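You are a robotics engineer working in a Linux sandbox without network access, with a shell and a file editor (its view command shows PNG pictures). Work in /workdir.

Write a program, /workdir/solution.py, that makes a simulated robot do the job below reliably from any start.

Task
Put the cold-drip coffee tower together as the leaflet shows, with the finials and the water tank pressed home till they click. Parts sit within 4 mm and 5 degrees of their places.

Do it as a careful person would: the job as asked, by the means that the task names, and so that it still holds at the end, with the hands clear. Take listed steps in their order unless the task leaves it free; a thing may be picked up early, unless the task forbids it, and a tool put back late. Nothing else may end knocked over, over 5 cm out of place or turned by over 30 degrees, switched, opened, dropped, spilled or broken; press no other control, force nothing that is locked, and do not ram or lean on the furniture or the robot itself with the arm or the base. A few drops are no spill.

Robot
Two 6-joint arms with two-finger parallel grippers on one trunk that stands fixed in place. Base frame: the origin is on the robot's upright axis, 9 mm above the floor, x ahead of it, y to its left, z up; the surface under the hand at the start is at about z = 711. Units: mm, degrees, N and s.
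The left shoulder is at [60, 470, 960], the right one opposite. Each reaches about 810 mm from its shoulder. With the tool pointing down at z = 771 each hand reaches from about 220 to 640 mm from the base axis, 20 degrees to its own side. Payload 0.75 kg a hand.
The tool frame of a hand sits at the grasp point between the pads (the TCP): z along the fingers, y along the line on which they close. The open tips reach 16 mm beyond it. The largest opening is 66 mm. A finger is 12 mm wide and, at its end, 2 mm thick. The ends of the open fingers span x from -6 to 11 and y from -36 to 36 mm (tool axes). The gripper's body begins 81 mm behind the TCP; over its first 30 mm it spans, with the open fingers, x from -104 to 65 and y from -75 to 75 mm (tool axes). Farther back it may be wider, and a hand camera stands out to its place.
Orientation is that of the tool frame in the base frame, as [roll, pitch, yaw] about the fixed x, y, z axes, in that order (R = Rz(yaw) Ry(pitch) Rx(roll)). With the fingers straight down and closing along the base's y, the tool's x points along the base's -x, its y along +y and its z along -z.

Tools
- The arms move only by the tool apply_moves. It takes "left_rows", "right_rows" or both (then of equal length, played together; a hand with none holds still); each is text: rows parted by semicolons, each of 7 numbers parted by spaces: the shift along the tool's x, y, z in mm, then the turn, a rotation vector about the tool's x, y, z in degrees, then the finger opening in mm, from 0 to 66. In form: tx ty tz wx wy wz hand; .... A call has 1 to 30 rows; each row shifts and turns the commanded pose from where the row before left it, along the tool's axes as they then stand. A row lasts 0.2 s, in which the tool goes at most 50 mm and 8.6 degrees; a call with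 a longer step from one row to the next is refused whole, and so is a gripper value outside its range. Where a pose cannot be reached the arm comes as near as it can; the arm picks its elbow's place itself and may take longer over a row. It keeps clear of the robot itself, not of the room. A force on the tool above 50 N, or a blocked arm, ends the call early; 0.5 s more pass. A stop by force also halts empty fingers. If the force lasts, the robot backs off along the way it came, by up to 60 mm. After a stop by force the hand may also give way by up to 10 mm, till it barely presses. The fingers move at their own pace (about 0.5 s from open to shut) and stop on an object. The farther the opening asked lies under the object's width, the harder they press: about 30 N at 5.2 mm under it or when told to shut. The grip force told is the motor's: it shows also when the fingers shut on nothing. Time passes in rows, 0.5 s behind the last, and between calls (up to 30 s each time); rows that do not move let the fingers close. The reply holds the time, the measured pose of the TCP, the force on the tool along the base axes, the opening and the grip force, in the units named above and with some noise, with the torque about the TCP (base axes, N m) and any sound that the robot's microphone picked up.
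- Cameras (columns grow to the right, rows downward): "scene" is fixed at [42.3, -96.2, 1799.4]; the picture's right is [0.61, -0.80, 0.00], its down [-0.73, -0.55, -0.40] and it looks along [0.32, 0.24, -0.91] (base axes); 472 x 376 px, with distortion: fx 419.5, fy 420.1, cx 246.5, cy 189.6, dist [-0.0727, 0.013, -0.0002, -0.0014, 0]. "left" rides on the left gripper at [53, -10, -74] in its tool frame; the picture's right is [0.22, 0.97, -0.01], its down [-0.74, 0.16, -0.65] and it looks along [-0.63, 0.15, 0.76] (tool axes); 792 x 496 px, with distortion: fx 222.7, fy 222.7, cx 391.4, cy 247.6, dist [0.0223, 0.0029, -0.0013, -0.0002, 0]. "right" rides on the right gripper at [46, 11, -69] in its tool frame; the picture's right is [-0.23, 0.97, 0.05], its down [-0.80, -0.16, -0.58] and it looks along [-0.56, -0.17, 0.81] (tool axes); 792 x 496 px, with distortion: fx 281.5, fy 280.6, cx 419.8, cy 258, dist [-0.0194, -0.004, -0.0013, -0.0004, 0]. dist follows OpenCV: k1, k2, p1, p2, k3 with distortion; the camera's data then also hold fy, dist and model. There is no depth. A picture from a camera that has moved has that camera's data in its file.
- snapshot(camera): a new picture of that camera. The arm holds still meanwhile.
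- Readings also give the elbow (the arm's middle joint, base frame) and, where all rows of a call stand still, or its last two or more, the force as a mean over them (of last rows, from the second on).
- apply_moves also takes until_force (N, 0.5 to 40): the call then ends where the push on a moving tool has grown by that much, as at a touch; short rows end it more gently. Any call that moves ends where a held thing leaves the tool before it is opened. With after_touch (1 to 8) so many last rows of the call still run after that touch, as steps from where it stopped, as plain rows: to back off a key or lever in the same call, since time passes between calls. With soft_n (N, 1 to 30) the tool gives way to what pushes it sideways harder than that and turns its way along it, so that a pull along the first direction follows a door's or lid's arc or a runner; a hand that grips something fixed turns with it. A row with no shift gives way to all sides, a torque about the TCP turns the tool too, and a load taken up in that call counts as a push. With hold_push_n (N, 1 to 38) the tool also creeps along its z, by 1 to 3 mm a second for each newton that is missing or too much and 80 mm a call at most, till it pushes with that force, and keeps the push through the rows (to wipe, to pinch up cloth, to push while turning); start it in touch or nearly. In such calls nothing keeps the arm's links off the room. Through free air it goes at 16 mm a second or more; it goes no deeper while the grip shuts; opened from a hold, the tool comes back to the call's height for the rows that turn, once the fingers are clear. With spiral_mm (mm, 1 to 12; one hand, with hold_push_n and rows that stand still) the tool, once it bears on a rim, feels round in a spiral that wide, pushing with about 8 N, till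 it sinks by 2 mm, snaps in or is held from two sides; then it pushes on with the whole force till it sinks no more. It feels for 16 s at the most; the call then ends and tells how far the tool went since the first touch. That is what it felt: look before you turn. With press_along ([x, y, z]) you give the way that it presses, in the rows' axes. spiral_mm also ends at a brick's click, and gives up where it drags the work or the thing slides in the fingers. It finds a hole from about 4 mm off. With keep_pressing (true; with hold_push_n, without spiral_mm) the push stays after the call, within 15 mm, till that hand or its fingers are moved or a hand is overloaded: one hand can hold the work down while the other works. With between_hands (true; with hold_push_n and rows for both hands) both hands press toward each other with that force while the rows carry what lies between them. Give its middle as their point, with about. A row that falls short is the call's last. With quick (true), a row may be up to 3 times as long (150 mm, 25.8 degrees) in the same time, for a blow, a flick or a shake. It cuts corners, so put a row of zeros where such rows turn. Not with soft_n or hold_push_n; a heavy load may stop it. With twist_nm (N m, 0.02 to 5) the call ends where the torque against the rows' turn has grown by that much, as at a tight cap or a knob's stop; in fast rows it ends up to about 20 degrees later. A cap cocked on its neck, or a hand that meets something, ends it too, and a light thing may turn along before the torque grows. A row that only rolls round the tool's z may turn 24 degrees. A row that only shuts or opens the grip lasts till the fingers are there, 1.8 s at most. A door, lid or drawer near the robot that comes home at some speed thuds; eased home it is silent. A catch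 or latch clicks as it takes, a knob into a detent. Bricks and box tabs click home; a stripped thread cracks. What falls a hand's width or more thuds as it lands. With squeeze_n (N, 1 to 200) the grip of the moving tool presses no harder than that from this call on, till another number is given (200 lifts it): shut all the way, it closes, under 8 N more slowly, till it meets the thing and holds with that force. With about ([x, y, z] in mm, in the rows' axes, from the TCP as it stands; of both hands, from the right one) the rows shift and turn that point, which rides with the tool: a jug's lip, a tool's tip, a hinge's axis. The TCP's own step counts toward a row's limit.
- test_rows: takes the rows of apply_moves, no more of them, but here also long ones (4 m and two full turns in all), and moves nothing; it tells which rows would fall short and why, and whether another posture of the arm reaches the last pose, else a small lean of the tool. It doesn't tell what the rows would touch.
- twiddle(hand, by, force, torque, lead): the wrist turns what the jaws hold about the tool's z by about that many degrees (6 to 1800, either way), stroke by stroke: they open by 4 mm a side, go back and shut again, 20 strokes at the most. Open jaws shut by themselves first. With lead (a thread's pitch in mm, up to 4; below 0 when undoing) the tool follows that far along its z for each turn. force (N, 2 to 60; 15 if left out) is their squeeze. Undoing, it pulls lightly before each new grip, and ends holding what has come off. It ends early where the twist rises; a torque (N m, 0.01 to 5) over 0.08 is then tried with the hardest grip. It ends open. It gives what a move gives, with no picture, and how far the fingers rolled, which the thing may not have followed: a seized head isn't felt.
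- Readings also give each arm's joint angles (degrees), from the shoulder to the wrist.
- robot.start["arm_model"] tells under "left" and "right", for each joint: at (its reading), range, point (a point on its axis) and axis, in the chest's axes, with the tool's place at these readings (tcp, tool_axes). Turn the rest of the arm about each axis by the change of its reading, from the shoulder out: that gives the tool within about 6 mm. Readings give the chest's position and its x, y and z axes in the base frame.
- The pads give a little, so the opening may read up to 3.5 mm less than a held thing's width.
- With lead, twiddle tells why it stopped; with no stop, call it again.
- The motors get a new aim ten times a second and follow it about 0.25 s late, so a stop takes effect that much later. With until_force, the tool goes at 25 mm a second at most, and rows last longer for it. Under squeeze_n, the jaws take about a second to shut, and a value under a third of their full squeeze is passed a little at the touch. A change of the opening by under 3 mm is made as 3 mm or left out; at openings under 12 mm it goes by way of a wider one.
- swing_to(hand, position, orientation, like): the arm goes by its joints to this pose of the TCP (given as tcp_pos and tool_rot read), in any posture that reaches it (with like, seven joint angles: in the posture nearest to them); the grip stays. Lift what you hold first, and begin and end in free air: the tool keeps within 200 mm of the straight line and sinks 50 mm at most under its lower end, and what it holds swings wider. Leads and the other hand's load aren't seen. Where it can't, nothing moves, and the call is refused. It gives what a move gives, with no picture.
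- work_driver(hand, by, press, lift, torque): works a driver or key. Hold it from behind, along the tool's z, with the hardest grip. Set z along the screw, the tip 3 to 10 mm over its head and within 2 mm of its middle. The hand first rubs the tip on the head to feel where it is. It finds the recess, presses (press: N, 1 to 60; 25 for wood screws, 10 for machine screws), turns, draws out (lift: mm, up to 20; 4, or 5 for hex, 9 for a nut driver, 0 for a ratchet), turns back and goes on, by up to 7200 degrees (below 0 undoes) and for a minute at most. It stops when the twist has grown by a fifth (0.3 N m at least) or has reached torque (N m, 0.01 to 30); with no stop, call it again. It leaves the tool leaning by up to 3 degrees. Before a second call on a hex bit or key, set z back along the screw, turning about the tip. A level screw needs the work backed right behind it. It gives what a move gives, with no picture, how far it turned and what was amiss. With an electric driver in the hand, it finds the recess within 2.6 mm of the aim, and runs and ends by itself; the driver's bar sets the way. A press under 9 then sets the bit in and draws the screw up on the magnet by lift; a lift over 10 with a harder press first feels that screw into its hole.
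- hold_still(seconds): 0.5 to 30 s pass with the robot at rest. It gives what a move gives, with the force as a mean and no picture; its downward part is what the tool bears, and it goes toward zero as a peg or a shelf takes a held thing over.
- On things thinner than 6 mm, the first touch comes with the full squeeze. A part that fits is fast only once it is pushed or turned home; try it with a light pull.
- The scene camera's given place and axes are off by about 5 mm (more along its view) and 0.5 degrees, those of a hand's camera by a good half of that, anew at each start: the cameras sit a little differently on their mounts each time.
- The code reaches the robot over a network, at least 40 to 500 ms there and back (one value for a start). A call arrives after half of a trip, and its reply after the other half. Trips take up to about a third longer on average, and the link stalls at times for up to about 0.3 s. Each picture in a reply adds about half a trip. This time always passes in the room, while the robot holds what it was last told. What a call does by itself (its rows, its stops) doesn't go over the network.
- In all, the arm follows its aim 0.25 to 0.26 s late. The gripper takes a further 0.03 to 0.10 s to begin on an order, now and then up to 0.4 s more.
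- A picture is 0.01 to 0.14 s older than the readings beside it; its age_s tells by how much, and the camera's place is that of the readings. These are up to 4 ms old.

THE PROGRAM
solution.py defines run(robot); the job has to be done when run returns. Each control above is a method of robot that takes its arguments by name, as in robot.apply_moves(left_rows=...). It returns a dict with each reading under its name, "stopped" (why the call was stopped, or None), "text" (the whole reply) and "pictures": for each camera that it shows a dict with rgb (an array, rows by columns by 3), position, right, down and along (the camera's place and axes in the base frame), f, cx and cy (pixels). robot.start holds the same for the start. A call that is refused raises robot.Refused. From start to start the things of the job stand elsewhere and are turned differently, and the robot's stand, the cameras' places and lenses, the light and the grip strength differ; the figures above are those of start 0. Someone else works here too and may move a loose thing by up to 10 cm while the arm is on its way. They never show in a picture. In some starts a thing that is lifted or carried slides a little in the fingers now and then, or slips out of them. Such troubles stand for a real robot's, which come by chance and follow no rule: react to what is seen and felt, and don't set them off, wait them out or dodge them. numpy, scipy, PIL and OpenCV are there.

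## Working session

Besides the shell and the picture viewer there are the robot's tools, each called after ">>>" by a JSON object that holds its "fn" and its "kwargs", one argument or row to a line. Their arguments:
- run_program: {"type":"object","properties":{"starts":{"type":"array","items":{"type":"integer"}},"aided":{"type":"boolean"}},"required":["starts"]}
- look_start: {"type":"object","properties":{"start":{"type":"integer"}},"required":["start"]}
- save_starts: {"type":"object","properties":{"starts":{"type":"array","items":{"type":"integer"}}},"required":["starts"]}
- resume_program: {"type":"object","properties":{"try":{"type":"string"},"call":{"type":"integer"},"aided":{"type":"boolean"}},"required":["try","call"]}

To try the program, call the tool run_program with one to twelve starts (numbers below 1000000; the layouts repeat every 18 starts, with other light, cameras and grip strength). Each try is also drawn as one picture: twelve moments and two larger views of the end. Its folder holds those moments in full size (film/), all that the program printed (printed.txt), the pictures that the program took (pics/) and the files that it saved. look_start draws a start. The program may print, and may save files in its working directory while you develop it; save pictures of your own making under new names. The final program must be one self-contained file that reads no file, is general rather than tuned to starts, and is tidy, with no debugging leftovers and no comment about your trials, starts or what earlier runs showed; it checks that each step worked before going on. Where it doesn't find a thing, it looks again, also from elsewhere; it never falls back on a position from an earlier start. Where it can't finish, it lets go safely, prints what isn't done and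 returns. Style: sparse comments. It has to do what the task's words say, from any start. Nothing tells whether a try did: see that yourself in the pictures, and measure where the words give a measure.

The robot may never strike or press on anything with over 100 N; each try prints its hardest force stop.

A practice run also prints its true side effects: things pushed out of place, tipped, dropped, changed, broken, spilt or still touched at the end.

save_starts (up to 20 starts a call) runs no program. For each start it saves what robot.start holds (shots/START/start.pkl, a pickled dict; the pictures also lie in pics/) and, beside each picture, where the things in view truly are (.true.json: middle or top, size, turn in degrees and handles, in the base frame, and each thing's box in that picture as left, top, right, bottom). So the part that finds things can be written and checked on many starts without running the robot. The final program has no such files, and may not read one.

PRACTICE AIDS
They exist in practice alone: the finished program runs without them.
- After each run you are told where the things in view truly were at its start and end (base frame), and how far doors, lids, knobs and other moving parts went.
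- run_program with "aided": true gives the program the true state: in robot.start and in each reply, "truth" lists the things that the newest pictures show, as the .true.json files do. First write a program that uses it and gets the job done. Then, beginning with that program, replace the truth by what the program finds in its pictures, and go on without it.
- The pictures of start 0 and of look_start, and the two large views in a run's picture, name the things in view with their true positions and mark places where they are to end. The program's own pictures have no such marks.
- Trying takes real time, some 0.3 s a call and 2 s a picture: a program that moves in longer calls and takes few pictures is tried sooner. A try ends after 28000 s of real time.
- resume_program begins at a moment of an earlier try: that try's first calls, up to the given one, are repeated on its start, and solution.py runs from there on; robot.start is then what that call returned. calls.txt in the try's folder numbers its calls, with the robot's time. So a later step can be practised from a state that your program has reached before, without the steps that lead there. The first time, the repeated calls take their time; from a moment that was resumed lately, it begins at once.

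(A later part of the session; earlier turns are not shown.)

```bash
cd /workdir/src; sed -n 1,400p h_job.py
```

```text
# ---------------------------------------------------------------- looking and moving

# Hand poses that together see the whole mat, for the right arm: (bearing, distance, tilt, roll, swerve).
SURVEY = [(0, 280, -15, 0, 0), (-20, 220, -15, -50, 0), (-20, 340, -15, -80, 0), (-20, 460, -15, -80, 0),
          (0, 460, -15, -80, 0), (15, 470, 0, 0, 0), (50, 460, 15, -40, 0), (40, 220, 15, -40, 0), (50, 280, 15, -40, 0),
          (60, 400, -15, 40, 0), (62, 400, 35, 20, -25), (44, 410, 35, 60, 25)]

# How much of a part's outline usually matches edges, where that isn't 0.6; and the share of it that counts as seen.
USUAL_MATCH = {"coaster": 0.5, "beaker": 0.38, "cup": 0.4, "finial": 0.42, "valve": 0.45, "tank": 0.27}
LEAST_MATCH = 0.5


def log(*a):
    pass


def shown(pose, goal):
    return (gap(goal, pose) / [1, 1, 1, DEG, DEG, DEG]).round(1)


class Lost(Exception):
    """Raised with a thing that is not where it should be."""


def spread_over(world):
    """Places on the table between the things that lie on it."""
    cells = grid((215, 800), (-800, 800), 15).reshape(-1, 3)
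    middles = [world.cloud(thing).mean(0)[:2] for thing in world.things]
    return cells[Delaunay(middles).find_simplex(cells[:, :2]) >= 0]


class Rig:
    """The two arms with their cameras, and what they know of the table."""

    def __init__(self, robot):
        self.robot = robot
        self.arms = {side: Arm(robot, side) for side in HANDS}
        self.world = World(self.arms)
        self.rng = np.random.default_rng(0)
        self.base = self.region = self.mat = None

    def tower(self):
        return [thing for thing in self.world.things if thing.built]

    def missing(self):
        return list((Counter(ORDER + list(FIXTURES)) - Counter(thing.kind for thing in self.world.things)).elements())

    def held(self, side):
        return next((thing for thing in self.world.things if thing.hand == side), None)

    def load(self, side):
        thing = self.held(side)
        return thing and (thing.shape, self.world.local(thing))

    def look(self, side):
        reply = self.robot.snapshot(camera=side)
        self.arms[side].listen(reply)
        return self.world.view(side, reply["pictures"][side])

    def survey(self):
        views = []
        for arm in self.arms.values():
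            arm.swing(HOME)
        for side, arm in self.arms.items():
            sign = DEG if side == "right" else -DEG
            for angle, distance, tilt, roll, swerve in SURVEY:
                at = SHOULDER[side] + rot_z(sign * angle)[:, 0] * distance - 5 * UP
                arm.swing(joints(side, frame(tool_rot(sign * (angle + swerve), tilt * DEG, sign * roll), at)))
                arm.rest()
                views.append(self.look(side))
            arm.swing(HOME)
        self.take_in(views)

    def take_in(self, views):
        world = self.world
        if len(calibrate(world, views, self.rng)) < 2:
            raise Trouble("the base is not in sight")
        self.base = world.things[0]
        self.base.built = True
        y = world.pose(self.base)[1, 3]
        self.region = (170, 800), (y - 610, y + 610)
        self.take_stock([kind for kind in ORDER if kind != "tank"], views, self.region, 0.3, False)
        world.fit(views, world.things)
        self.take_stock(FIXTURES, views, self.region, 0.25, False)
        for least, any_way in ((0.25, False), (0.25, True), (0.2, True)):
            self.take_stock(self.missing(), views, self.region, least, any_way)
        world.fit(views, [thing for thing in world.things if thing.kind in SHAPES])
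        world.commit()
        self.mat = spread_over(world)
        for rack, post in itertools.product(world.all("short rack"), world.all("short post")):
            peg = apply(inverse(world.pose(rack)) @ world.pose(post), PEG.cloud * world.scale) / world.scale
            rack.shape.cloud = np.vstack([rack.shape.cloud, peg[rack.shape.outside(peg) < 0]])
        log("missing", self.missing(), "scale", world.scale, "table", world.table)

    def take_stock(self, kinds, views, region, least, any_way):
        world, found = self.world, []
        for kind, pose in identify(world, kinds, views, region, self.rng, least, any_way):
            found.append(world.add(kind))
            settle(world, found[-1], pose)
            claim(world, found[-1], views)
        return found

    def match(self, views, group, others, cov):
        """Fits a group of things from where they should be, and from where a search puts them if that is much better."""
        world = self.world

        def fit():
            for view in views:
                view.slack = np.zeros(6)
            found = world.fit(views, group + others)
            shares, counts = np.array([found[thing] for thing in group]).T
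            return shares / [USUAL_MATCH.get(thing.kind, 0.6) for thing in group] @ counts / max(counts.sum(), 20)

        start = world.x
        quality, kept = fit(), (world.x, world.posterior)
        if quality < 0.85:
            world.x = start
            world.search(views, group, cov, self.rng)
            searched = fit()
            log("    searched %.2f %.2f" % (quality, searched))
            if searched > quality + 0.1:
                return searched
            world.x, world.posterior = kept
        return quality

    def observe(self, views, thing, tower=()):
        """Refines the belief from new pictures, if they show the thing about where it should be."""
        world, tower = self.world, [part for part in tower if part is not thing]
        standing = self.match(views, tower, [], world.cov) if tower else 1
        if standing < LEAST_MATCH:
            log("  obs tower %.2f BAD" % standing)
            world.revert()
            raise Lost(self.base)
        quality = self.match(views, [thing], tower, world.posterior if tower else world.cov)
        log("  obs %s %.2f tower %.2f" % (thing.kind, quality, standing), "BAD" * bool(quality < LEAST_MATCH))
        if quality < LEAST_MATCH:
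            world.revert()
            return False
        world.commit()
        return True

    def strays(self, views):
        """The things that these views should show clearly, and don't."""
        things = [thing for thing in self.world.things
                  if not (thing.hand or thing.vouched or thing.built and thing is not self.base)]
        found = self.world.support(views, things, 3)
        log("   near", *["%s %.2f/%d" % (t.kind, s / c, c) for t, s, c in zip(things, *found) if c > 20 and s < 0.3 * c])
        return [thing for thing, support, count in zip(things, *found)
                if count > 15 + thing.shape.extent / 2 and support < 0.14 * count]

    def confirm(self, thing, side):
        """Checks that a loose part and its neighbours still lie where they were, and measures the part afresh."""
        world, views = self.world, [self.look(side)]
        world.loosen(thing.index, resting_doubt(world, thing, world.pose(thing)) * 0.8)
        for stray in self.strays(views) if self.observe(views, thing) else [thing]:
            raise Lost(stray)

    def looks_at(self, target, steep):
        views = []
        for side in HANDS:
            if norm((target - SHOULDER[side])[:2]) < 800 and self.watch(side, target, steep=steep):
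                self.arms[side].rest()
                views.append(self.look(side))
        return views

    def searches(self, middle):
        """Looks round a place, then farther and farther off. Yields the views, their region and the least likeness."""
        views, (x, y) = [], middle[:2]
        ring = [(x - 90, y), (x + 60, y + 110), (x + 60, y - 110)]
        everywhere = grid((300, 700), self.region[1], 240).reshape(-1, 3)[:, :2]
        for reach, least, spots in ((150, 0.26, [(x, y)]), (300, 0.23, ring), (1500, 0.18, everywhere), (1500, 0.12, [])):
            for spot in spots:
                views += self.looks_at(np.r_[spot, self.world.table], 60)
            yield views, np.clip([(x - reach, x + reach), (y - reach, y + reach)], *np.array(self.region).T[..., None]), least

    def examine(self, thing, views):
        """Settles from close views which way a thing lies, and tells whether it is there at all."""
        world, usual = self.world, USUAL_MATCH.get(thing.kind, 0.6)

        def fit(pose):
            world.revert()
            settle(world, thing, pose)
            share, count = world.fit(views, [thing])[thing]
            return (share - usual / 3) * count * (1 if lies_flat(world, thing, pose) else 0.85), share / usual, count

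        poses = [world.pose(thing)] + rivals(world, thing, views, self.rng)
        fits = [fit(pose) for pose in poses]
        log("  examined", thing.kind, *["%d:%.0f/%.2f" % (arccos(p[2, 2]) / DEG, *f[:2]) for f, p in sorted(zip(fits, poses), key=lambda e: -e[0][0])[:8]])
        _, quality, count = fit(poses[fits.index(max(fits))])
        if quality > 0.65 and count > 20:
            world.commit()
            return True
        world.revert()
        return False

    def seek(self, kind, middle):
        """Finds a thing that is missing, and with it any others that prove to have moved."""
        world = self.world
        for views, region, least in self.searches(middle):
            strays = [thing for thing in self.strays(views) if not thing.built]
            world.things = [thing for thing in world.things if thing not in strays]
            found = self.take_stock([kind] + [thing.kind for thing in strays], views, region, least, True)
            for thing in found + strays:
                thing.vouched = True
                if thing in found and thing.kind in SHAPES:
                    close = [view for steep in (60, 30) for view in self.looks_at(world.cloud(thing).mean(0), steep)]
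                    views += close
                    if not self.examine(thing, close or views):
                        world.things.remove(thing)
                elif thing in strays and thing.kind != kind and thing.kind in self.missing():
                    world.things.append(thing)
                log("  stray" if thing in strays else "  found" if thing in world.things else "  false", thing.kind, world.cloud(thing).mean(0) - world.table * UP, world.pose(thing)[:3, 2])
            if any(thing in found for thing in world.all(kind)):
                return True
            if kind in FIXTURES:
                break
        return False

    def seek_tower(self):
        world, tower = self.world, self.tower()
        for views, region, least in self.searches(world.pose(self.base)[:3, 3]):
            rest = world.things = [thing for thing in world.things if not thing.built]
            found = self.take_stock(["base"], views, region, least, False)
            world.things = tower + [thing for thing in rest if thing not in found]
            if found:
                old, fits = world.pose(self.base), []
                for angle in np.radians(np.arange(-60, 60, 3)):
                    pose = frame(rot_z(angle) @ old[:3, :3], np.r_[world.pose(found[0])[:2, 3], old[2, 3]])
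                    world.carry(tower, pose @ inverse(world.pose(self.base)))
                    fits.append((world.support(views, tower, 1.5)[0].sum(), angle, pose))
                world.carry(tower, max(fits)[2] @ inverse(world.pose(self.base)))
                world.jolt(tower, doubt(3, 0.1, 0.02, 3))
                log("  found tower", world.pose(self.base)[:3, 3], max(fits)[1] / DEG)
                if self.match(views, tower, [], world.cov) > LEAST_MATCH:
                    world.commit()
                    self.base.vouched = True
                    return
                world.revert()
        raise Trouble("the tower is nowhere in sight")

    def travel(self, side, goal):
        """Swings an arm to a posture, round whatever is in the way."""
        arm, world, barred = self.arms[side], self.world, []
        room = Room(world, side, other_arm=[self.arms[other(side)].q])
        while np.abs(goal - arm.q).max() > 4 * DEG:
            if len(barred) > 3:
                raise Trouble("the %s arm is blocked" % side)
            world.loosen(ARM_STATES[side][:9], [0.06 * DEG] * 6 + [0.5] * 3)
            for q in room.route(arm.q, goal, arm.width, self.load(side), barred, self.rng):
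                arm.swing(q)
                self.feel(self.held(side))
                if np.abs(q - arm.q).max() > 4 * DEG:
                    log("  swing STOP", arm.stopped, (q - arm.q) / DEG)
                    barred.append(q)
                    break

    def feel(self, thing):
        """Checks by the grip's width that a part is between the fingers."""
        if thing and abs(self.arms[thing.grasp.side].width - thing.grasp.width + 0.5) > 5:
            log("  WIDTH", self.arms[thing.grasp.side].width)
            raise Lost(thing)

    def watch(self, side, target, planned=(), steep=30):
        q = viewpoint(self.world, side, target, [self.arms[other(side)].q, *planned], steep, self.load(side))
        if q is not None:
            with contextlib.suppress(Trouble):
                self.travel(side, q)
                return True
        return False

    def glide(self, side, goal, step):
        """Takes the tool to a pose, easing out; on a way down it is over the goal before it arrives."""
        arm, world = self.arms[side], self.world
        start, path = world.tool(side), [arm.q]
        move = gap(start, goal)
        count = int(norm(move * [1, 1, 1, 150, 150, 150]) / step * 1.4) + 1
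        haste = np.array([1.4, 1.4, 1, 1.4, 1.4, 1.4])
        for share in np.sin(np.arange(1, count + 1) / count * np.pi / 2) ** 1.3:
            path.append(world.joints(side, nudged(start, move * np.minimum(1, share * haste)), path[-1]))
        arm.follow(path[1:], keep=0.9)
        log("    glide", shown(world.tool(side), goal), arm.force, arm.stopped or "")

    def inch(self, side, wanted, way, stride, firm=False):
        """Steps along a way, correcting what is off it, till the wanted shift is made or something resists."""
        arm, pushes, owed = self.arms[side], [1.0], 0.0
        while wanted() @ way > 0.7 and len(pushes) < 40:
            ahead = wanted() @ way
            step, off = min(ahead + 0.3, np.clip(ahead / 2, 2.2, stride)), wanted() - ahead * way
            arm.shift(step * way + off * max(0, 1 - 0.7 * firm / (norm(off) + 1e-6)))
            owed = 0.7 * max(owed, 0) + step - ahead + wanted() @ way
            rise = -arm.force @ way - np.median(pushes)
            pushes.append(-arm.force @ way)
            log("      inch", wanted().round(1), "step %.1f owed %.1f" % (step, owed), arm.force, arm.stopped or "")
            if arm.stopped or owed > 4 + firm or (rise > 3 + 3 * firm and owed > 0.8 and len(pushes) > 2):
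                return False
        return True


# ---------------------------------------------------------------- the job

# Where each part goes: (what carries it, height of its foot on that, how deep it slides in or on).
SEATS = {"coaster": ("base", 21.8, 3), "beaker": ("coaster", 12, 0), "long post": ("base", 6.8, 15.3),
         "filter shelf": ("base", 127.7, 32.5), "cup": ("filter shelf", -8, 18), "sieve": ("cup", 22, 44),
         "spreader": ("cup", 60.3, 6), "short post": ("long post", 131.2, 22), "valve shelf": ("base", 226.4, 22),
         "finial": ("short post", 98, 12), "valve": ("valve shelf", -16, 26), "tank": ("valve", 33.5, 14),
         "lid": ("tank", 82, 5)}
CLICKS = ("finial", "tank")
TOLERANCES = {"beaker": 2.3, "finial": 5, "tank": 5}
ATTEMPTS, PECKS, HARDEST_PUSH = 14, 8, 38

Seat = namedtuple("Seat", "host offset depth")


def facing(thing, pose, like):
    """The one of a part's equivalent poses that is turned most like another."""
    rot = pose[:3, :3].T @ like[:3, :3]
    angle = np.arctan2(rot[1, 0] - rot[0, 1], rot[0, 0] + rot[1, 1])
    return pose @ frame(rot_z(angle if thing.kind in GRIPS else angle - wrap(angle, 2 * np.pi / 3)))


class Builder(Rig):
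    def seat_pose(self, seat):
        if not seat.host:
            return seat.offset
        spin = rot_z(bearing(self.world.pose(self.base)[:3, 0]))
        return frame(spin, apply(self.world.pose(seat.host), seat.offset * self.world.scale))

    def offset(self, thing, seat):
        pose = self.world.pose(thing)
        return gap(facing(thing, self.seat_pose(seat), pose), pose)

    def sits(self, thing, seat, within):
        off = self.offset(thing, seat)
        return max(norm(off[:2]), off[2], norm(off[3:]) / (1.4 * DEG)) < within

    def choose(self, kind):
        """The loose part of a kind that is nearest to the base, and the free seat farthest from its side."""
        world = self.world
        host, height, depth = SEATS[kind]
        offsets = CORNERS if kind == "long post" else [np.zeros(3)]
        seats = [Seat(thing, offset + height * UP, depth * world.scale) for thing in world.all(host) for offset in offsets]
        seats = [seat for seat in seats
                 if all(norm(self.offset(thing, seat)[:2]) > 20 for thing in world.all(kind) if thing.built)]
        thing = min((thing for thing in world.all(kind) if not thing.built),
                    key=lambda thing: (not thing.hand, world.pose(thing)[2, 2] < 0.9,
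                                       norm(gap(world.pose(thing), world.pose(self.base))[:2])))
        shoulder = SHOULDER[thing.hand or HANDS[bool(world.pose(thing)[1, 3] < 0)]]
        return thing, max(seats, key=lambda seat: norm(self.seat_pose(seat)[:3, 3] - shoulder))

    def sight(self, thing, eyes, slide, tower=()):
        """Measures how a part sits in the hand, allowing for it to have slid and turned between the fingertips."""
        self.feel(thing)
        views = [self.look(eye) for eye in eyes]
        for shift, tilt in ((slide, 2.5 * slide), (4, 10), (4, 20)):
            self.world.jolt([thing], np.r_[shift, slide / 3, shift, np.radians([tilt / 3, tilt, tilt / 3])], 10 * UP)
            if self.observe(views, thing, tower):
                log("  in hand", shown(self.world.local(thing), inverse(thing.grasp.pose)))
                return
        raise Lost(thing)

    def pick(self, thing, grasp, station):
        world, side, arm = self.world, grasp.side, self.arms[grasp.side]

        def tool():
            return facing(thing, world.pose(thing), station.pose @ inverse(grasp.pose)) @ grasp.pose

        def wanted():
            return gap(world.tool(side), tool())[:3]

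        self.travel(other(side), HOME)
        self.travel(side, world.joints(side, station.above, station.q))
        arm.rest()
        self.confirm(thing, side)
        arm.opening = station.opening
        back, lift = station.slide, gap(station.pose, station.above)[:3]
        clear = world.cloud(thing)[:, 2].max() + 22 - tool()[2, 3]
        self.glide(side, shifted(tool(), back + min(clear, lift[2]) * UP), 10)
        self.confirm(thing, side)
        if not back.any() and wanted()[2] < -25:
            self.glide(side, shifted(tool(), 10 * UP), 6)
        if not self.inch(side, lambda: wanted() + back, -UP, 6) and wanted()[2] < min(-3, grasp.pad - 11):
            thing.failed.append(grasp)
            self.glide(side, station.above, 9)
            return
        if back.any():
            self.inch(side, wanted, -unit(back), 6, firm=True)
        local = inverse(world.tool(side)) @ tool() @ inverse(grasp.pose)
        arm.grip(0)
        log("  grip %.1f of %.1f" % (arm.width, grasp.width), shown(local, inverse(grasp.pose)))
        self.feel(thing)
        local[1, 3] -= apply(local @ grasp.pose, 10 * UP)[1]
        world.put(thing, local, np.full(6, 1e-3), hand=side)
        start = world.tool(side)
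        if norm(back) > 20:
            self.glide(side, shifted(start, back + 6 * UP), 5)
        self.glide(side, shifted(start, lift), 9)
        self.sight(thing, [side], 1.5)
```

```bash
cd /workdir/src; sed -n 401,700p h_job.py
```

```text
    def clicked(self):
        return any(sound in arm.heard for arm in self.arms.values() for sound in ("snap", "click"))

    def press(self, thing, seat):
        """Bears down harder and harder, holding the tool's line, till the part clicks; takes a new grip if it doesn't."""
        world, side, arm = self.world, thing.hand, self.arms[thing.hand]
        line = world.tool(side)
        for again in range(3):
            if again:
                arm.grip(span(thing.grasp.width))
                self.glide(side, shifted(line, 6 * UP), 4)
                self.inch(side, lambda: gap(world.tool(side), line)[:3], -UP, 3)
                arm.grip(0)
            for _ in range(18):
                if self.clicked() or arm.force[2] > HARDEST_PUSH:
                    break
                arm.bear_down(4.5, gap(world.tool(side), line) * [0.7, 0.7, 0, 0.7, 0.7, 0.7])
                log("      press", shown(world.tool(side), line), arm.force, arm.width, arm.heard, arm.stopped or "")
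                if arm.stopped or self.offset(thing, seat)[2] < -6:
                    break
            arm.relax()
            if self.clicked():
                thing.clicked = True
                return

    def insert(self, thing, station, seat, eyes):
        """Lowers a held part into its seat, drawing back and looking afresh whenever it meets a rim."""
        world, side, arm = self.world, thing.hand, self.arms[thing.hand]
        tower = self.tower() if seat.host else []
        for each in self.arms.values():
            each.heard = ""
        for peck in range(PECKS):
            goal = facing(thing, self.seat_pose(seat), station.pose @ world.local(thing))
            height = np.clip(self.offset(thing, seat)[2], 0, seat.depth) + 8
            self.glide(side, shifted(goal, height * UP) @ inverse(world.local(thing)), 8)
            self.sight(thing, eyes, 0.6 if peck else 0.3, tower)
            if norm(self.offset(thing, seat)[3:]) > 1.2 * DEG:
                self.glide(side, shifted(goal, (height - 1) * UP) @ inverse(world.local(thing)), 4)
            probe = self.rng.normal(size=3) * [1, 1, 0] * min(0.25 * peck, 0.9) * bool(seat.depth)
            entered = self.inch(side, lambda: probe + max(seat.depth - 4, 0) * UP - self.offset(thing, seat)[:3], -UP, 2.5)
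            if not (entered and self.inch(side, lambda: -self.offset(thing, seat)[:3], -UP, 6, firm=True)):
                arm.relax()
            world.jolt(self.tower(), doubt(0.5, 0.05, 0.02, 0.3))
            self.feel(thing)
            log("  at", peck, shown(world.pose(thing), goal))
            if self.offset(thing, seat)[2] < max(3 + 0.3 * peck, seat.depth / 2):
                if not seat.host:
                    return True
                if thing.kind in CLICKS:
                    self.press(thing, seat)
                    return True
                self.sight(thing, eyes, 0.3, tower)
                log("  seen at", self.offset(thing, seat) / [1, 1, 1, DEG, DEG, DEG])
                if self.sits(thing, seat, 1.8 + 0.25 * peck) or (seat.depth > 9 and self.offset(thing, seat)[2] < 3 + 2 * peck):
                    return True
        return False

    def place(self, thing, station, seat):
        world, grasp, side, arm = self.world, thing.grasp, thing.hand, self.arms[thing.hand]
        self.travel(other(side), HOME)
        self.travel(side, world.joints(side, station.above, station.q))
        mouth = self.seat_pose(seat)[:3, 3] + seat.depth * UP
        eyes = HANDS if seat.host and self.watch(other(side), mouth, [station.q]) else [side]
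        arm.rest()
        for part in self.tower():
            world.loosen(part.index, doubt(0.3, 0.1, 0.15, 0.1))
        self.sight(thing, eyes, 1.5, self.tower() if seat.host else [])
        if not self.insert(thing, station, seat, eyes):
            thing.failed.append(grasp)
            self.glide(side, station.above, 9)
            return
        pose, lift = world.pose(thing), gap(station.pose, station.above)[:3]
        arm.grip(station.opening)
        if seat.host:
            world.put(thing, pose, doubt(1.5, 2, 1.5, 1), on=seat.host)
        else:
            settle(world, thing, landing(world, thing, seat.offset))
        away = shifted(world.tool(side), station.slide)
        if station.slide.any():
            self.glide(side, shifted(away, 2 * UP), 5)
        self.glide(side, shifted(away, lift), 9)
        arm.grip(WIDEST)
        if seat.host:
            seen = self.observe([self.look(eye) for eye in eyes], thing, self.tower())
            log("  end", self.offset(thing, seat) / [1, 1, 1, DEG, DEG, DEG])
            thing.seat = seat
            thing.built = thing.clicked or (seen and self.sits(thing, seat, TOLERANCES.get(thing.kind, 3)))

    def move(self, thing, seat):
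        """Takes a part to its seat or to a spot from which it can get there; with no seat, out of the way."""
        def plan():
            planner = Planner(self.world, thing, self.mat)
            return planner.plan(self.seat_pose(seat), seat.depth, self.rng) if seat else planner.park()

        if not thing.hand:
            option, _ = plan()
            log(thing.kind.upper(), option.grasp.side, "lean %d" % round(arccos(-option.grasp.pose[2, 2]) / DEG), "up" * int(option.grasp.pose[2, 0] > 0.01), "cost %.1f" % option.cost)
            thing.grasp = option.grasp
            self.pick(thing, option.grasp, option.stations[0])
        if thing.hand:
            option, spot = plan()
            if spot is not None:
                log("  RELAY", spot[:3, 3], spot[2, 2])
            self.place(thing, option.stations[-1], seat if spot is None else Seat(None, spot, 0))

    def push(self, thing):
        """Slides a part out of a tight spot with shut fingers."""
        world, stroke = self.world, Planner(self.world, thing, self.mat).stroke()
        if not stroke:
            return
        side, start, way = stroke.side, stroke.start, unit(stroke.shift)
        log("  PUSH", side, stroke.shift)
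        self.travel(other(side), HOME)
        self.travel(side, world.joints(side, shifted(start, 80 * UP), stroke.q))
        self.arms[side].grip(0)
        self.glide(side, shifted(start, 35 * UP), 9)
        self.inch(side, lambda: gap(world.tool(side), start)[:3], -UP, 6)
        if gap(world.tool(side), start)[2] > -4:
            self.inch(side, lambda: stroke.end - apply(world.tool(side), 16 * UP), way, 5, firm=True)
            world.carry([thing], frame(None, gap(start, world.tool(side))[:3] * [1, 1, 0]))
        self.glide(side, shifted(world.tool(side), 12 * UP - 5 * way), 4)

    def in_the_way(self, thing):
        """The loose neighbour that keeps the hands off a part, if there is one."""
        world, blocker = self.world, None
        bound = 0 if thing.hand else Planner(world, thing, self.mat).effort() - 2 * DETOUR
        for near in world.things if bound > 0 else []:
            if near.kind in SHAPES and not near.built and 0 < norm(gap(world.pose(near), world.pose(thing))[:2]) < 200:
                effort = Planner(world, thing, self.mat, near).effort()
                if effort < bound and Planner(world, near, self.mat).effort() < WORST:
                    blocker, bound = near, effort
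        return blocker

    def hemmed_in(self):
        """Builds the tower in thought, and returns a part that it would put out of easy reach, if there is one."""
        trial = copy.deepcopy(self, {id(self.robot): None})
        for kind in ORDER[:min([ORDER.index(kind) for kind in self.missing() if kind in ORDER] + [len(ORDER)])]:
            thing, seat = trial.choose(kind)
            real = self.world.things[trial.world.things.index(thing)]
            now, later = (Planner(world, part, self.mat).effort() for world, part in ((self.world, real), (trial.world, thing)))
            if later > now + 2 * DETOUR:
                return real
            trial.world.put(thing, trial.seat_pose(seat), doubt(1, 1, 1, 1))
            thing.built = True
        return None

    def clear_site(self):
        for thing in itertools.islice(iter(self.hemmed_in, None), ATTEMPTS):
            try:
                self.move(thing, None)
            except Lost as lost:
                self.recover(*lost.args)
            except Trouble:
                return

    def withdraw(self, side):
        """Raises a hand till it is free."""
        arm, world = self.arms[side], self.world
        room, tool = Room(world, side), world.tool(side)
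        for rise in range(0, 200, 20):
            if room.clearance(world.joints(side, shifted(tool, rise * UP), arm.q), arm.width, self.load(side)) > 22:
                break
        if rise:
            self.glide(side, shifted(tool, rise * UP), 9)

    def seek_in_hand(self, thing):
        """Finds how a part sits that has slid or turned far between the fingers."""
        world, side, tips = self.world, thing.hand, frame(None, 10 * UP)
        eyes = HANDS if self.watch(other(side), world.cloud(thing).mean(0), steep=20) else [side]
        self.arms[side].rest()
        views, tool, best = [self.look(eye) for eye in eyes], world.tool(side), [world.local(thing)]
        for blur, shift, tilt in ((5, 14, 0.3), (3, 4, 0.08), (1.5, 1.2, 0.025)):
            poses = np.array([tool @ tips @ frame(rot_y(tilt * t), [shift * x, 0, shift * z]) @ inverse(tips) @ local
                              for local, (x, z, t) in zip(itertools.cycle(best), self.rng.normal(size=(4000, 3)))])
            best = inverse(tool) @ poses[np.argsort(-rate(world, thing.shape, poses[:, :3, :3], poses[:, :3, 3], views, blur))[:30]]
        world.put(thing, best[0], doubt(1.5, 1.5, 2, 2), hand=side)
        thing.grasp = thing.grasp._replace(width=self.arms[side].width + 0.5)
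        log("  refound", shown(world.local(thing), inverse(thing.grasp.pose)))
        self.observe(views, thing)

    def recover(self, thing):
        """Finds a thing again that was moved or has slipped, keeping high over all the places where it may be."""
        world = self.world
        middle, height = world.cloud(thing).mean(0), np.ptp(world.cloud(thing)[:, 2])
        log("  LOST", thing.kind, middle, thing.hand, self.arms["left"].heard, self.arms["right"].heard)
        if thing.hand and self.arms[thing.hand].width > 4:
            self.seek_in_hand(thing)
            self.withdraw(thing.hand)
            return
        if thing.built:
            height = max(world.cloud(part)[:, 2].max() for part in self.tower()) - world.table
        else:
            world.things.remove(thing)
        area = grid((-200, 201), (-200, 201), 20).reshape(-1, 3)
        world.shunned = [area[norm(area) < 90 + thing.shape.radius] + np.r_[middle[:2], world.table + height]]
        try:
            for side, arm in self.arms.items():
                if not arm.opening and not self.held(side):
                    arm.grip(arm.width + 12)
                self.withdraw(side)
                if 0 < arm.opening < WIDEST:
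                    arm.grip(WIDEST)
            if thing.built:
                self.seek_tower()
            elif not self.seek(thing.kind, middle) and thing.kind in FIXTURES:
                thing.vouched = True
                world.things.append(thing)
        except Lost as lost:
            self.recover(*lost.args)
        finally:
            world.shunned = []

    def inspect(self, thing):
        """Makes sure that a part that stands freely in the tower hasn't been knocked out of its place."""
        views = self.looks_at(self.world.cloud(thing).mean(0), 40)
        self.world.loosen(thing.index, doubt(3, 0.2, 0.3, 1))
        seen = not views or self.observe(views, thing, self.tower())
        log("  inspected", self.offset(thing, thing.seat)[:3])
        thing.built = seen and self.sits(thing, thing.seat, TOLERANCES[thing.kind] + 0.5)
        if not seen:
            raise Lost(thing)

    def advance(self, kind):
        """Makes the next move toward getting a part of this kind into the tower."""
        if all(thing.built for thing in self.world.all(kind)) and not self.seek(kind, self.world.pose(self.base)[:3, 3]):
            raise Trouble("the %s is nowhere in sight" % kind)
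        thing, seat = self.choose(kind)
        mover = self.held("left") or self.held("right") or self.in_the_way(thing) or thing
        regrasp = mover.hand and any(grasp is mover.grasp for grasp in mover.failed)
        try:
            self.move(mover, seat if mover is thing and not regrasp else None)
        except Trouble as trouble:
            log("  TROUBLE", trouble)
            if mover.vouched and not mover.hand:
                with contextlib.suppress(Trouble):
                    self.push(mover)
            raise Lost(mover) from trouble

    def loose(self):
        return list((Counter(ORDER) - Counter(thing.kind for thing in self.tower())).elements())

    def build(self):
        attempts, shaken = Counter(), False
        for loose in iter(self.loose, []):
            attempts[len(loose)] += 1
            if attempts[len(loose)] > ATTEMPTS:
                raise Trouble("the %s does not go into its place" % loose[0])
            try:
                # Till the filter shelf is on, whatever falls can hit the beaker.
                if "filter shelf" in loose[:4 if shaken else 1] and not any(map(self.held, HANDS)):
                    self.inspect(*self.world.all("beaker"))
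                shaken = False
                self.advance(self.loose()[0])
            except Lost as lost:
                shaken = True
                self.recover(*lost.args)

    def finish(self):
        """Sets down whatever is still held, and takes the hands clear."""
        for side, arm in self.arms.items():
            with contextlib.suppress(Trouble, Lost, self.robot.Refused):
                if self.held(side):
                    self.withdraw(side)
                    self.move(self.held(side), None)
            with contextlib.suppress(Trouble, Lost, self.robot.Refused):
                thing = self.held(side)
                if thing:
                    self.inch(side, lambda: (self.world.table - self.world.cloud(thing)[:, 2].min()) * UP, -UP, 8)
                    self.world.things.remove(thing)
                if arm.opening < WIDEST:
                    arm.grip(span(arm.width))
                self.withdraw(side)
                self.travel(side, HOME)

    def undone(self):
        return (["a %s is not in place" % kind for kind in self.loose()]
                + ["a %s has not clicked" % thing.kind for thing in self.tower() if thing.kind in CLICKS and not thing.clicked])


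def run(robot):
    builder = Builder(robot)
    try:
        builder.survey()
        builder.clear_site()
        builder.build()
    except (Trouble, robot.Refused) as trouble:
        print("Giving up:", trouble)
    if builder.base:
        builder.finish()
    undone = builder.undone()
    print("Not done: " + "; ".join(undone) if undone else "The tower is complete.")
```

```bash
cd /workdir/src; cat f_find.py
```

```text
# ---------------------------------------------------------------- finding things

COLOURS = {"coaster": (5.0, 0.28, 0.68), "beaker": (4.96, 0.17, 0.24), "long post": (4.25, 0.42, 0.62),
           "short post": (4.7, 0.34, 0.65), "filter shelf": (4.66, 0.23, 0.32), "valve shelf": (5.17, 0.18, 0.48),
           "cup": (4.67, 0.47, 0.78), "sieve": (5.18, 0.05, 0.09), "spreader": (5.4, 0.04, 0.1),
           "valve": (4.58, 0.37, 0.97), "lid": (4.56, 0.28, 0.37), "finial": (4.61, 0.38, 1.04), "tank": (4.99, -0.05, -0.06)}
USUAL_RESTS = {"long post": [(0, 84.5, 0)], "short post": [(0, 65, 0)], "tank": [(np.pi / 2, 28.5, 2 * np.pi)],
               "leaflet": [(-60 * DEG, 132, 0.8)]}
# What tells one end from the other where a part that lies on its side looks much alike both ways.
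ENDS = {kind: SHAPES[kind].section(*heights) for kind, heights in
        {"tank": (-1, 26), "long post": (136, 154), "short post": (90, 111), "cup": (-1, 17)}.items()}
ORDER = (["coaster", "beaker"] + ["long post"] * 3 + ["filter shelf", "cup", "sieve", "spreader"] + ["short post"] * 3
         + ["valve shelf"] + ["finial"] * 3 + ["valve", "tank", "lid"])
LOW = 40


def grid(xs, ys, step):
    x, y = np.meshgrid(np.arange(*xs, step), np.arange(*ys, step), indexing="ij")
    return np.dstack([x, y, np.zeros(x.shape)])


def evidence(view, shape, scale, rots, places, blur, every=1):
    """Edge support for many poses of a shape, and how much of each the view shows."""
    support, weight = np.zeros((2, len(places)))
    middle = places + rots @ shape.middle * scale
    sharp = view.focal[0] / norm(middle - view.eye)
    slack = shape.extent * sharp[:, None]
    inside = (np.abs(view.project(middle) - view.size / 2) < view.size / 2 + slack).all(1)
    near = np.flatnonzero(inside & (sharp > (0.45 if every > 2 and shape.extent < 150 else 0.33)))
    for i in np.array_split(near, len(near) // 1500 + 1):
        if len(i):
            points, tangents = shape.sketch(rots[i], places[i], view.eye, every)
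            points, tangents = np.float32(points * scale + places[i, None]), np.float32(tangents)
            uv = view.project(points)
            seen = (view.shows(points, uv) & view.unclaimed(uv)) * np.minimum(1, sharp[i, None] / 0.9) ** 2
            support[i] = (view.support(uv, view.normals(points, tangents, uv), blur) * seen).mean(1)
            weight[i] = seen.mean(1)
    return np.array([support, weight])


def calibrate(world, views, rng):
    """Finds the tower's base while the cameras still point degrees off, and learns the arms' errors from it."""
    cells = grid((240, 560), (-280, 330), 7) + world.table * UP
    places = cells.reshape(-1, 3)
    rots = np.broadcast_to(np.eye(3), (len(places), 3, 3))
    maps = []
    for view in views:
        scores = [evidence(view, SHAPES["base"], scale, rots, places, 5, 2) for scale in (0.92, 1.01, 1.1)]
        maps.append(maximum_filter(np.max([s / (w + 0.3) for s, w in scores], 0).reshape(cells.shape[:2]), 7).ravel())
    peak = gaussian_filter(np.square(maps).sum(0).reshape(cells.shape[:2]), 2).argmax()
    views = [views[i] for i in np.argsort([-m[peak] for m in maps])]
    base = world.add("base")
    world.put(base, frame(None, places[peak]), doubt(12, 0.1, 0.03, 5))
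    prior, good = (world.mean, world.cov), []
    for view in views:
        world.search([view], [base], world.cov, rng)
        if not good:
            base.anchor = max((base.anchor @ frame(rot_z(a * DEG)) for a in range(0, 120, 3)),
                              key=lambda anchor: hole_support(world, base, anchor, [view]))
        share, count = world.fit([view], [base])[base]
        if share > 0.4 and count > 100:
            good.append(view)
            world.commit()
        else:
            world.revert()
    base.anchor = max((base.anchor @ frame(rot_z(a * DEG)) for a in range(0, 120, 2)),
                      key=lambda anchor: hole_support(world, base, anchor, good))
    world.mean, world.cov = prior
    world.fit(good, [base])
    return good


def hole_support(world, base, anchor, views):
    pose = nudged(anchor, world.x[base.index])
    points, tangents, _ = joined(base.shape.curves[-3:])
    points, tangents = apply(pose, points * world.scale), tangents @ pose[:3, :3].T
    total = 0
    for view in views:
        world.aim(view)
        uv = view.project(points)
        total += view.support(uv, view.normals(points, tangents, uv), 1.5) @ view.shows(points, uv)
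    return total


def tone(world, shape, pose, views):
    """Lightness and two hues of what the views show where a shape would be, as logarithms."""
    points = apply(pose, thinned(shape.middle + 0.85 * (shape.cloud - shape.middle), 60) * world.scale)
    found = [np.zeros((1, 3))]
    for view in views:
        if norm(pose[:3, 3] - view.eye) < 2.5 * view.focal[0]:
            uv = view.project(points)
            found.append(sample(view.rgb, uv)[view.shows(points, uv) & view.unclaimed(uv)])
    return np.median(np.log(np.vstack(found) + 12) @ TONES.T, 0) / [1.74, 1, 1]


def rate(world, shape, rots, places, views, blur, every=1):
    support, weight = sum(evidence(view, shape, world.scale, rots, places, blur, every) for view in views)
    return support / (weight + 0.4)


def likeness(world, kind, pose, views):
    def score(shape, colour):
        edges = rate(world, shape, pose[None, :3, :3], pose[None, :3, 3], views, 1.5)[0]
        if not colour:
            return edges
        off = (tone(world, shape, pose, views) - colour) / [0.2, 0.09, 0.1 + 0.15 * colour[2]]
        return edges * (0.3 + 0.7 * np.exp(-(off @ off) / 12))

    whole = score(world.shape(kind), COLOURS.get(kind))
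    if kind in ENDS and abs(pose[2, 2]) < 0.7:
        return 0.6 * whole + 0.45 * score(ENDS[kind], ENDS[kind].clear and COLOURS[kind])
    return whole


def relief(world, ceiling):
    """A function for the height of the table beneath points, with whatever lies on it up to a ceiling."""
    points = np.vstack([world.cloud(thing) for thing in world.things])
    points = points[points[:, 2] < world.table + ceiling]
    heights = np.full((400, 800), world.table, np.float32)

    def cells(p):
        return (p[..., 0] / 3).astype(int).clip(0, 399), (p[..., 1] / 3 + 400).astype(int).clip(0, 799)

    np.maximum.at(heights, cells(points), points[:, 2])
    heights = cv2.morphologyEx(heights, cv2.MORPH_CLOSE, np.ones((3, 3), np.uint8))
    return lambda p: heights[cells(p)]


def open_cells(world, views, points, shape):
    """Those of a grid of points that no known thing fills and round which the views show unclaimed edges."""
    total, weight = np.zeros((2,) + points.shape[:2])
    for view in views:
        uv = view.project(points)
        seen = view.shows(points, uv) * np.minimum(1, view.focal[0] / norm(points - view.eye)) ** 2
        total += sample(view.busy(), uv / 4) * seen
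        weight += seen
    busy = gaussian_filter(total / (weight + 0.3), 0.6 * shape.extent / (points[0, 1, 1] - points[0, 0, 1])).ravel()
    points = points.reshape(-1, 3)
    for thing in world.things:
        if not thing.hand:
            busy[thing.shape.distance(unapply(world.pose(thing), points) / world.scale) < 0] = 0
    return points[busy >= min(0.13, busy.max())]


class Resting:
    """Poses of a shape that rests one way, as rows of x, y, heading, rise and two tilts."""

    def __init__(self, world, shape, rest):
        self.world, self.shape = world, shape
        self.lean, self.height, self.period = rest

    def poses(self, rows):
        rots = Rotation.from_euler("xyz", rows[:, [4, 5, 2]]).as_matrix() @ rot_y(self.lean)
        return rots, rows[:, [0, 1, 3]] + (self.height * UP - rots @ self.shape.middle) * self.world.scale + self.world.table * UP

    def scatter(self, middles):
        turns = max(1, int(self.period * self.shape.extent / 12))
        headings = self.period * (np.arange(turns) / turns - 0.5)
        return np.pad(np.c_[np.tile(middles[:, :2], (turns, 1)), headings.repeat(len(middles))], ((0, 0), (0, 3)))

    def prop(self, rows, ground):
        """Raises the poses that cut into something, and tilts them till they lie lowest."""
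        def rise(rows):
            rots, places = self.poses(rows)
            points = thinned(self.shape.cloud, 41) * self.world.scale @ rots.transpose(0, 2, 1) + places[:, None]
            return (ground(points) - points[..., 2]).max(1)

        rises = rise(rows)
        rows = rows[rises >= min(4, rises.max())]
        for step in np.radians([20, 10, 5, 2.5]):
            tilts = np.pad(list(itertools.product((0, -step, step), repeat=2)), ((0, 0), (4, 0)))
            rows = rows + tilts[np.argmin([rise(rows + tilt) + 2 * norm(tilt) for tilt in tilts], 0)]
        rows[:, 3] += rise(rows)
        return rows

    def distinct(self, rows, score, apart, most):
        rows, kept = rows[np.argsort(-score)], []
        while len(rows) and len(kept) < most:
            kept.append(rows[0])
            rows = rows[norm((rows - rows[0])[:, :3] * [1, 1, max(self.shape.extent / 2, 15)]) > apart]
        return np.array(kept)


def candidates(world, kind, rest, views, region, rng, propped=False):
    """The best poses for a kind of thing that rests a given way in a region: on the table, or on what lies there."""
    shape = world.shape(kind)
    way, ground = Resting(world, shape, rest), relief(world, LOW if propped else 0)
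    step, count = 12 if shape.extent > 150 else 8 if way.period else 5, 20 if shape.extent < 20 else 7
    cells = grid(*region, step)
    cells[..., 2] = ground(cells) + way.height * world.scale
    rows = way.scatter(open_cells(world, views, cells, shape))
    if propped:
        rows = np.vstack([way.prop(part, ground) for part in np.array_split(rows, len(rows) // 5000 + 1)])
    rows = rows[np.argsort(-rate(world, shape, *way.poses(rows), views, 5 if way.period else 3, 4))[:1500]]
    rows = way.distinct(rows, rate(world, shape, *way.poses(rows), views, 3), 9, 4 * count)
    freedom = np.r_[1, 1, bool(way.period) / shape.extent, 0.7 * propped, [propped / shape.extent] * 2]
    for blur, scatter in [(3, 2.5)] * (1 + 2 * propped) + [(1.5, 1.2), (1.5, 0.6)]:
        tries = rows[:, None] + np.vstack([np.zeros(6), rng.normal(size=(23, 6)) * scatter * freedom])
        score = rate(world, shape, *way.poses(tries.reshape(-1, 6)), views, blur).reshape(tries.shape[:2])
        rows = tries[np.arange(len(tries)), score.argmax(1)]
    return [frame(*pose) for pose in zip(*way.poses(way.distinct(rows, score.max(1), 12, count)))]


def ways_to_rest(world, kind, any_way):
    """Pairs of a rest and whether something props the thing up; the usual one first."""
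    own = world.shape(kind).rests()
    ways = [(rest, False) for rest in dict.fromkeys(USUAL_RESTS.get(kind, []) + own)] + [(rest, True) for rest in own]
    return ways if any_way and kind in SHAPES else ways[:1]


def claim(world, thing, views, bare=False):
    """Marks the pixels that a thing explains; if bare, only the edges of one that is flat enough to carry others."""
    pose, shape, points = world.pose(thing), thing.shape, world.cloud(thing)
    for view in views:
        world.aim(view)
        ahead = unapply(view.pose, points)[:, 2] > 20
        if bare and shape.radius > 60 and points[:, 2].max() < world.table + LOW:
            eye = unapply(pose, view.eye) / world.scale
            edges, tangents, _ = shape.edges(eye)
            strokes = np.stack([edges - 1.3 * tangents, edges + 1.3 * tangents], 1)[~shape.hides(edges, eye)]
            strokes = apply(pose, strokes * world.scale)
            strokes = view.project(strokes)[unapply(view.pose, strokes[:, 0])[:, 2] > 20]
            cv2.polylines(view.claimed, list(strokes.round().astype(np.int32)), False, 1, 5)
        elif ahead.sum() > 2:
            hull = cv2.convexHull(view.project(points[ahead]).round().astype(np.int32))
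            cv2.fillConvexPoly(view.claimed, hull, 1)
            cv2.polylines(view.claimed, [hull], True, 1, 4)


def claim_all(world, views, bare):
    for view in views:
        view.claimed[:] = 0
    for thing in world.things:
        claim(world, thing, views, bare)


def identify(world, kinds, views, region, rng, least, any_way=False):
    """Yields (kind, pose) for as many of these kinds as it finds, the likeliest first. The caller claims each."""
    kinds, pool = list(kinds), []
    claim_all(world, views, any_way)
    for kind in dict.fromkeys(kinds):
        for rest, propped in ways_to_rest(world, kind, any_way):
            pool += [(likeness(world, kind, pose, views) - 0.06 * propped, kind, pose)
                     for pose in candidates(world, kind, rest, views, region, rng, propped)]
    while pool:
        pool.sort(key=lambda entry: entry[0])
        score, kind, pose = pool.pop()
        if kind in kinds and score > least and not overlaps(world, kind, pose):
            now = likeness(world, kind, pose, views)
            if now < score - 0.02:
                pool.append((now, kind, pose))
            else:
                kinds.remove(kind)
                yield kind, pose


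def rivals(world, thing, views, rng):
    """The other poses in which a thing may lie at about its place."""
    region = world.cloud(thing).mean(0)[:2, None] + np.array([-1, 1]) * (10 + thing.shape.extent / 2)
    world.things.remove(thing)
    claim_all(world, views, True)
    poses = [pose for rest, propped in ways_to_rest(world, thing.kind, True)
             for pose in candidates(world, thing.kind, rest, views, region, rng, propped)[:5 if rest[2] else 2]
             if not overlaps(world, thing.kind, pose)]
    world.things.append(thing)
    return poses


def overlaps(world, kind, pose):
    points = apply(pose, thinned(world.shape(kind).cloud, 80) * world.scale)
    return any(np.mean(thing.shape.distance(unapply(world.pose(thing), points) / world.scale) < -3) > 0.12
               for thing in world.things)


def lies_flat(world, thing, pose):
    lean, height = arccos(pose[2, 2]), (pose[2, 3] - world.table) / world.scale + pose[2, :3] @ thing.shape.middle
    return any(abs(lean - rest[0]) < 2.5 * DEG and abs(height - rest[1]) < 1.5 for rest in thing.shape.rests())


def resting_doubt(world, thing, pose):
    if not lies_flat(world, thing, pose) or thing.kind == "valve":
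        return doubt(3, 1.5, 2.5, 4)
    return doubt(3, 0.3, 0.3, 3) if pose[2, 2] > 0.99 else doubt(3, 0.5, 1, 4)


def settle(world, thing, pose):
    """Notes a thing as resting at about this pose."""
    world.put(thing, pose, resting_doubt(world, thing, pose))
    thing.lean = arccos(pose[2, 2])
```

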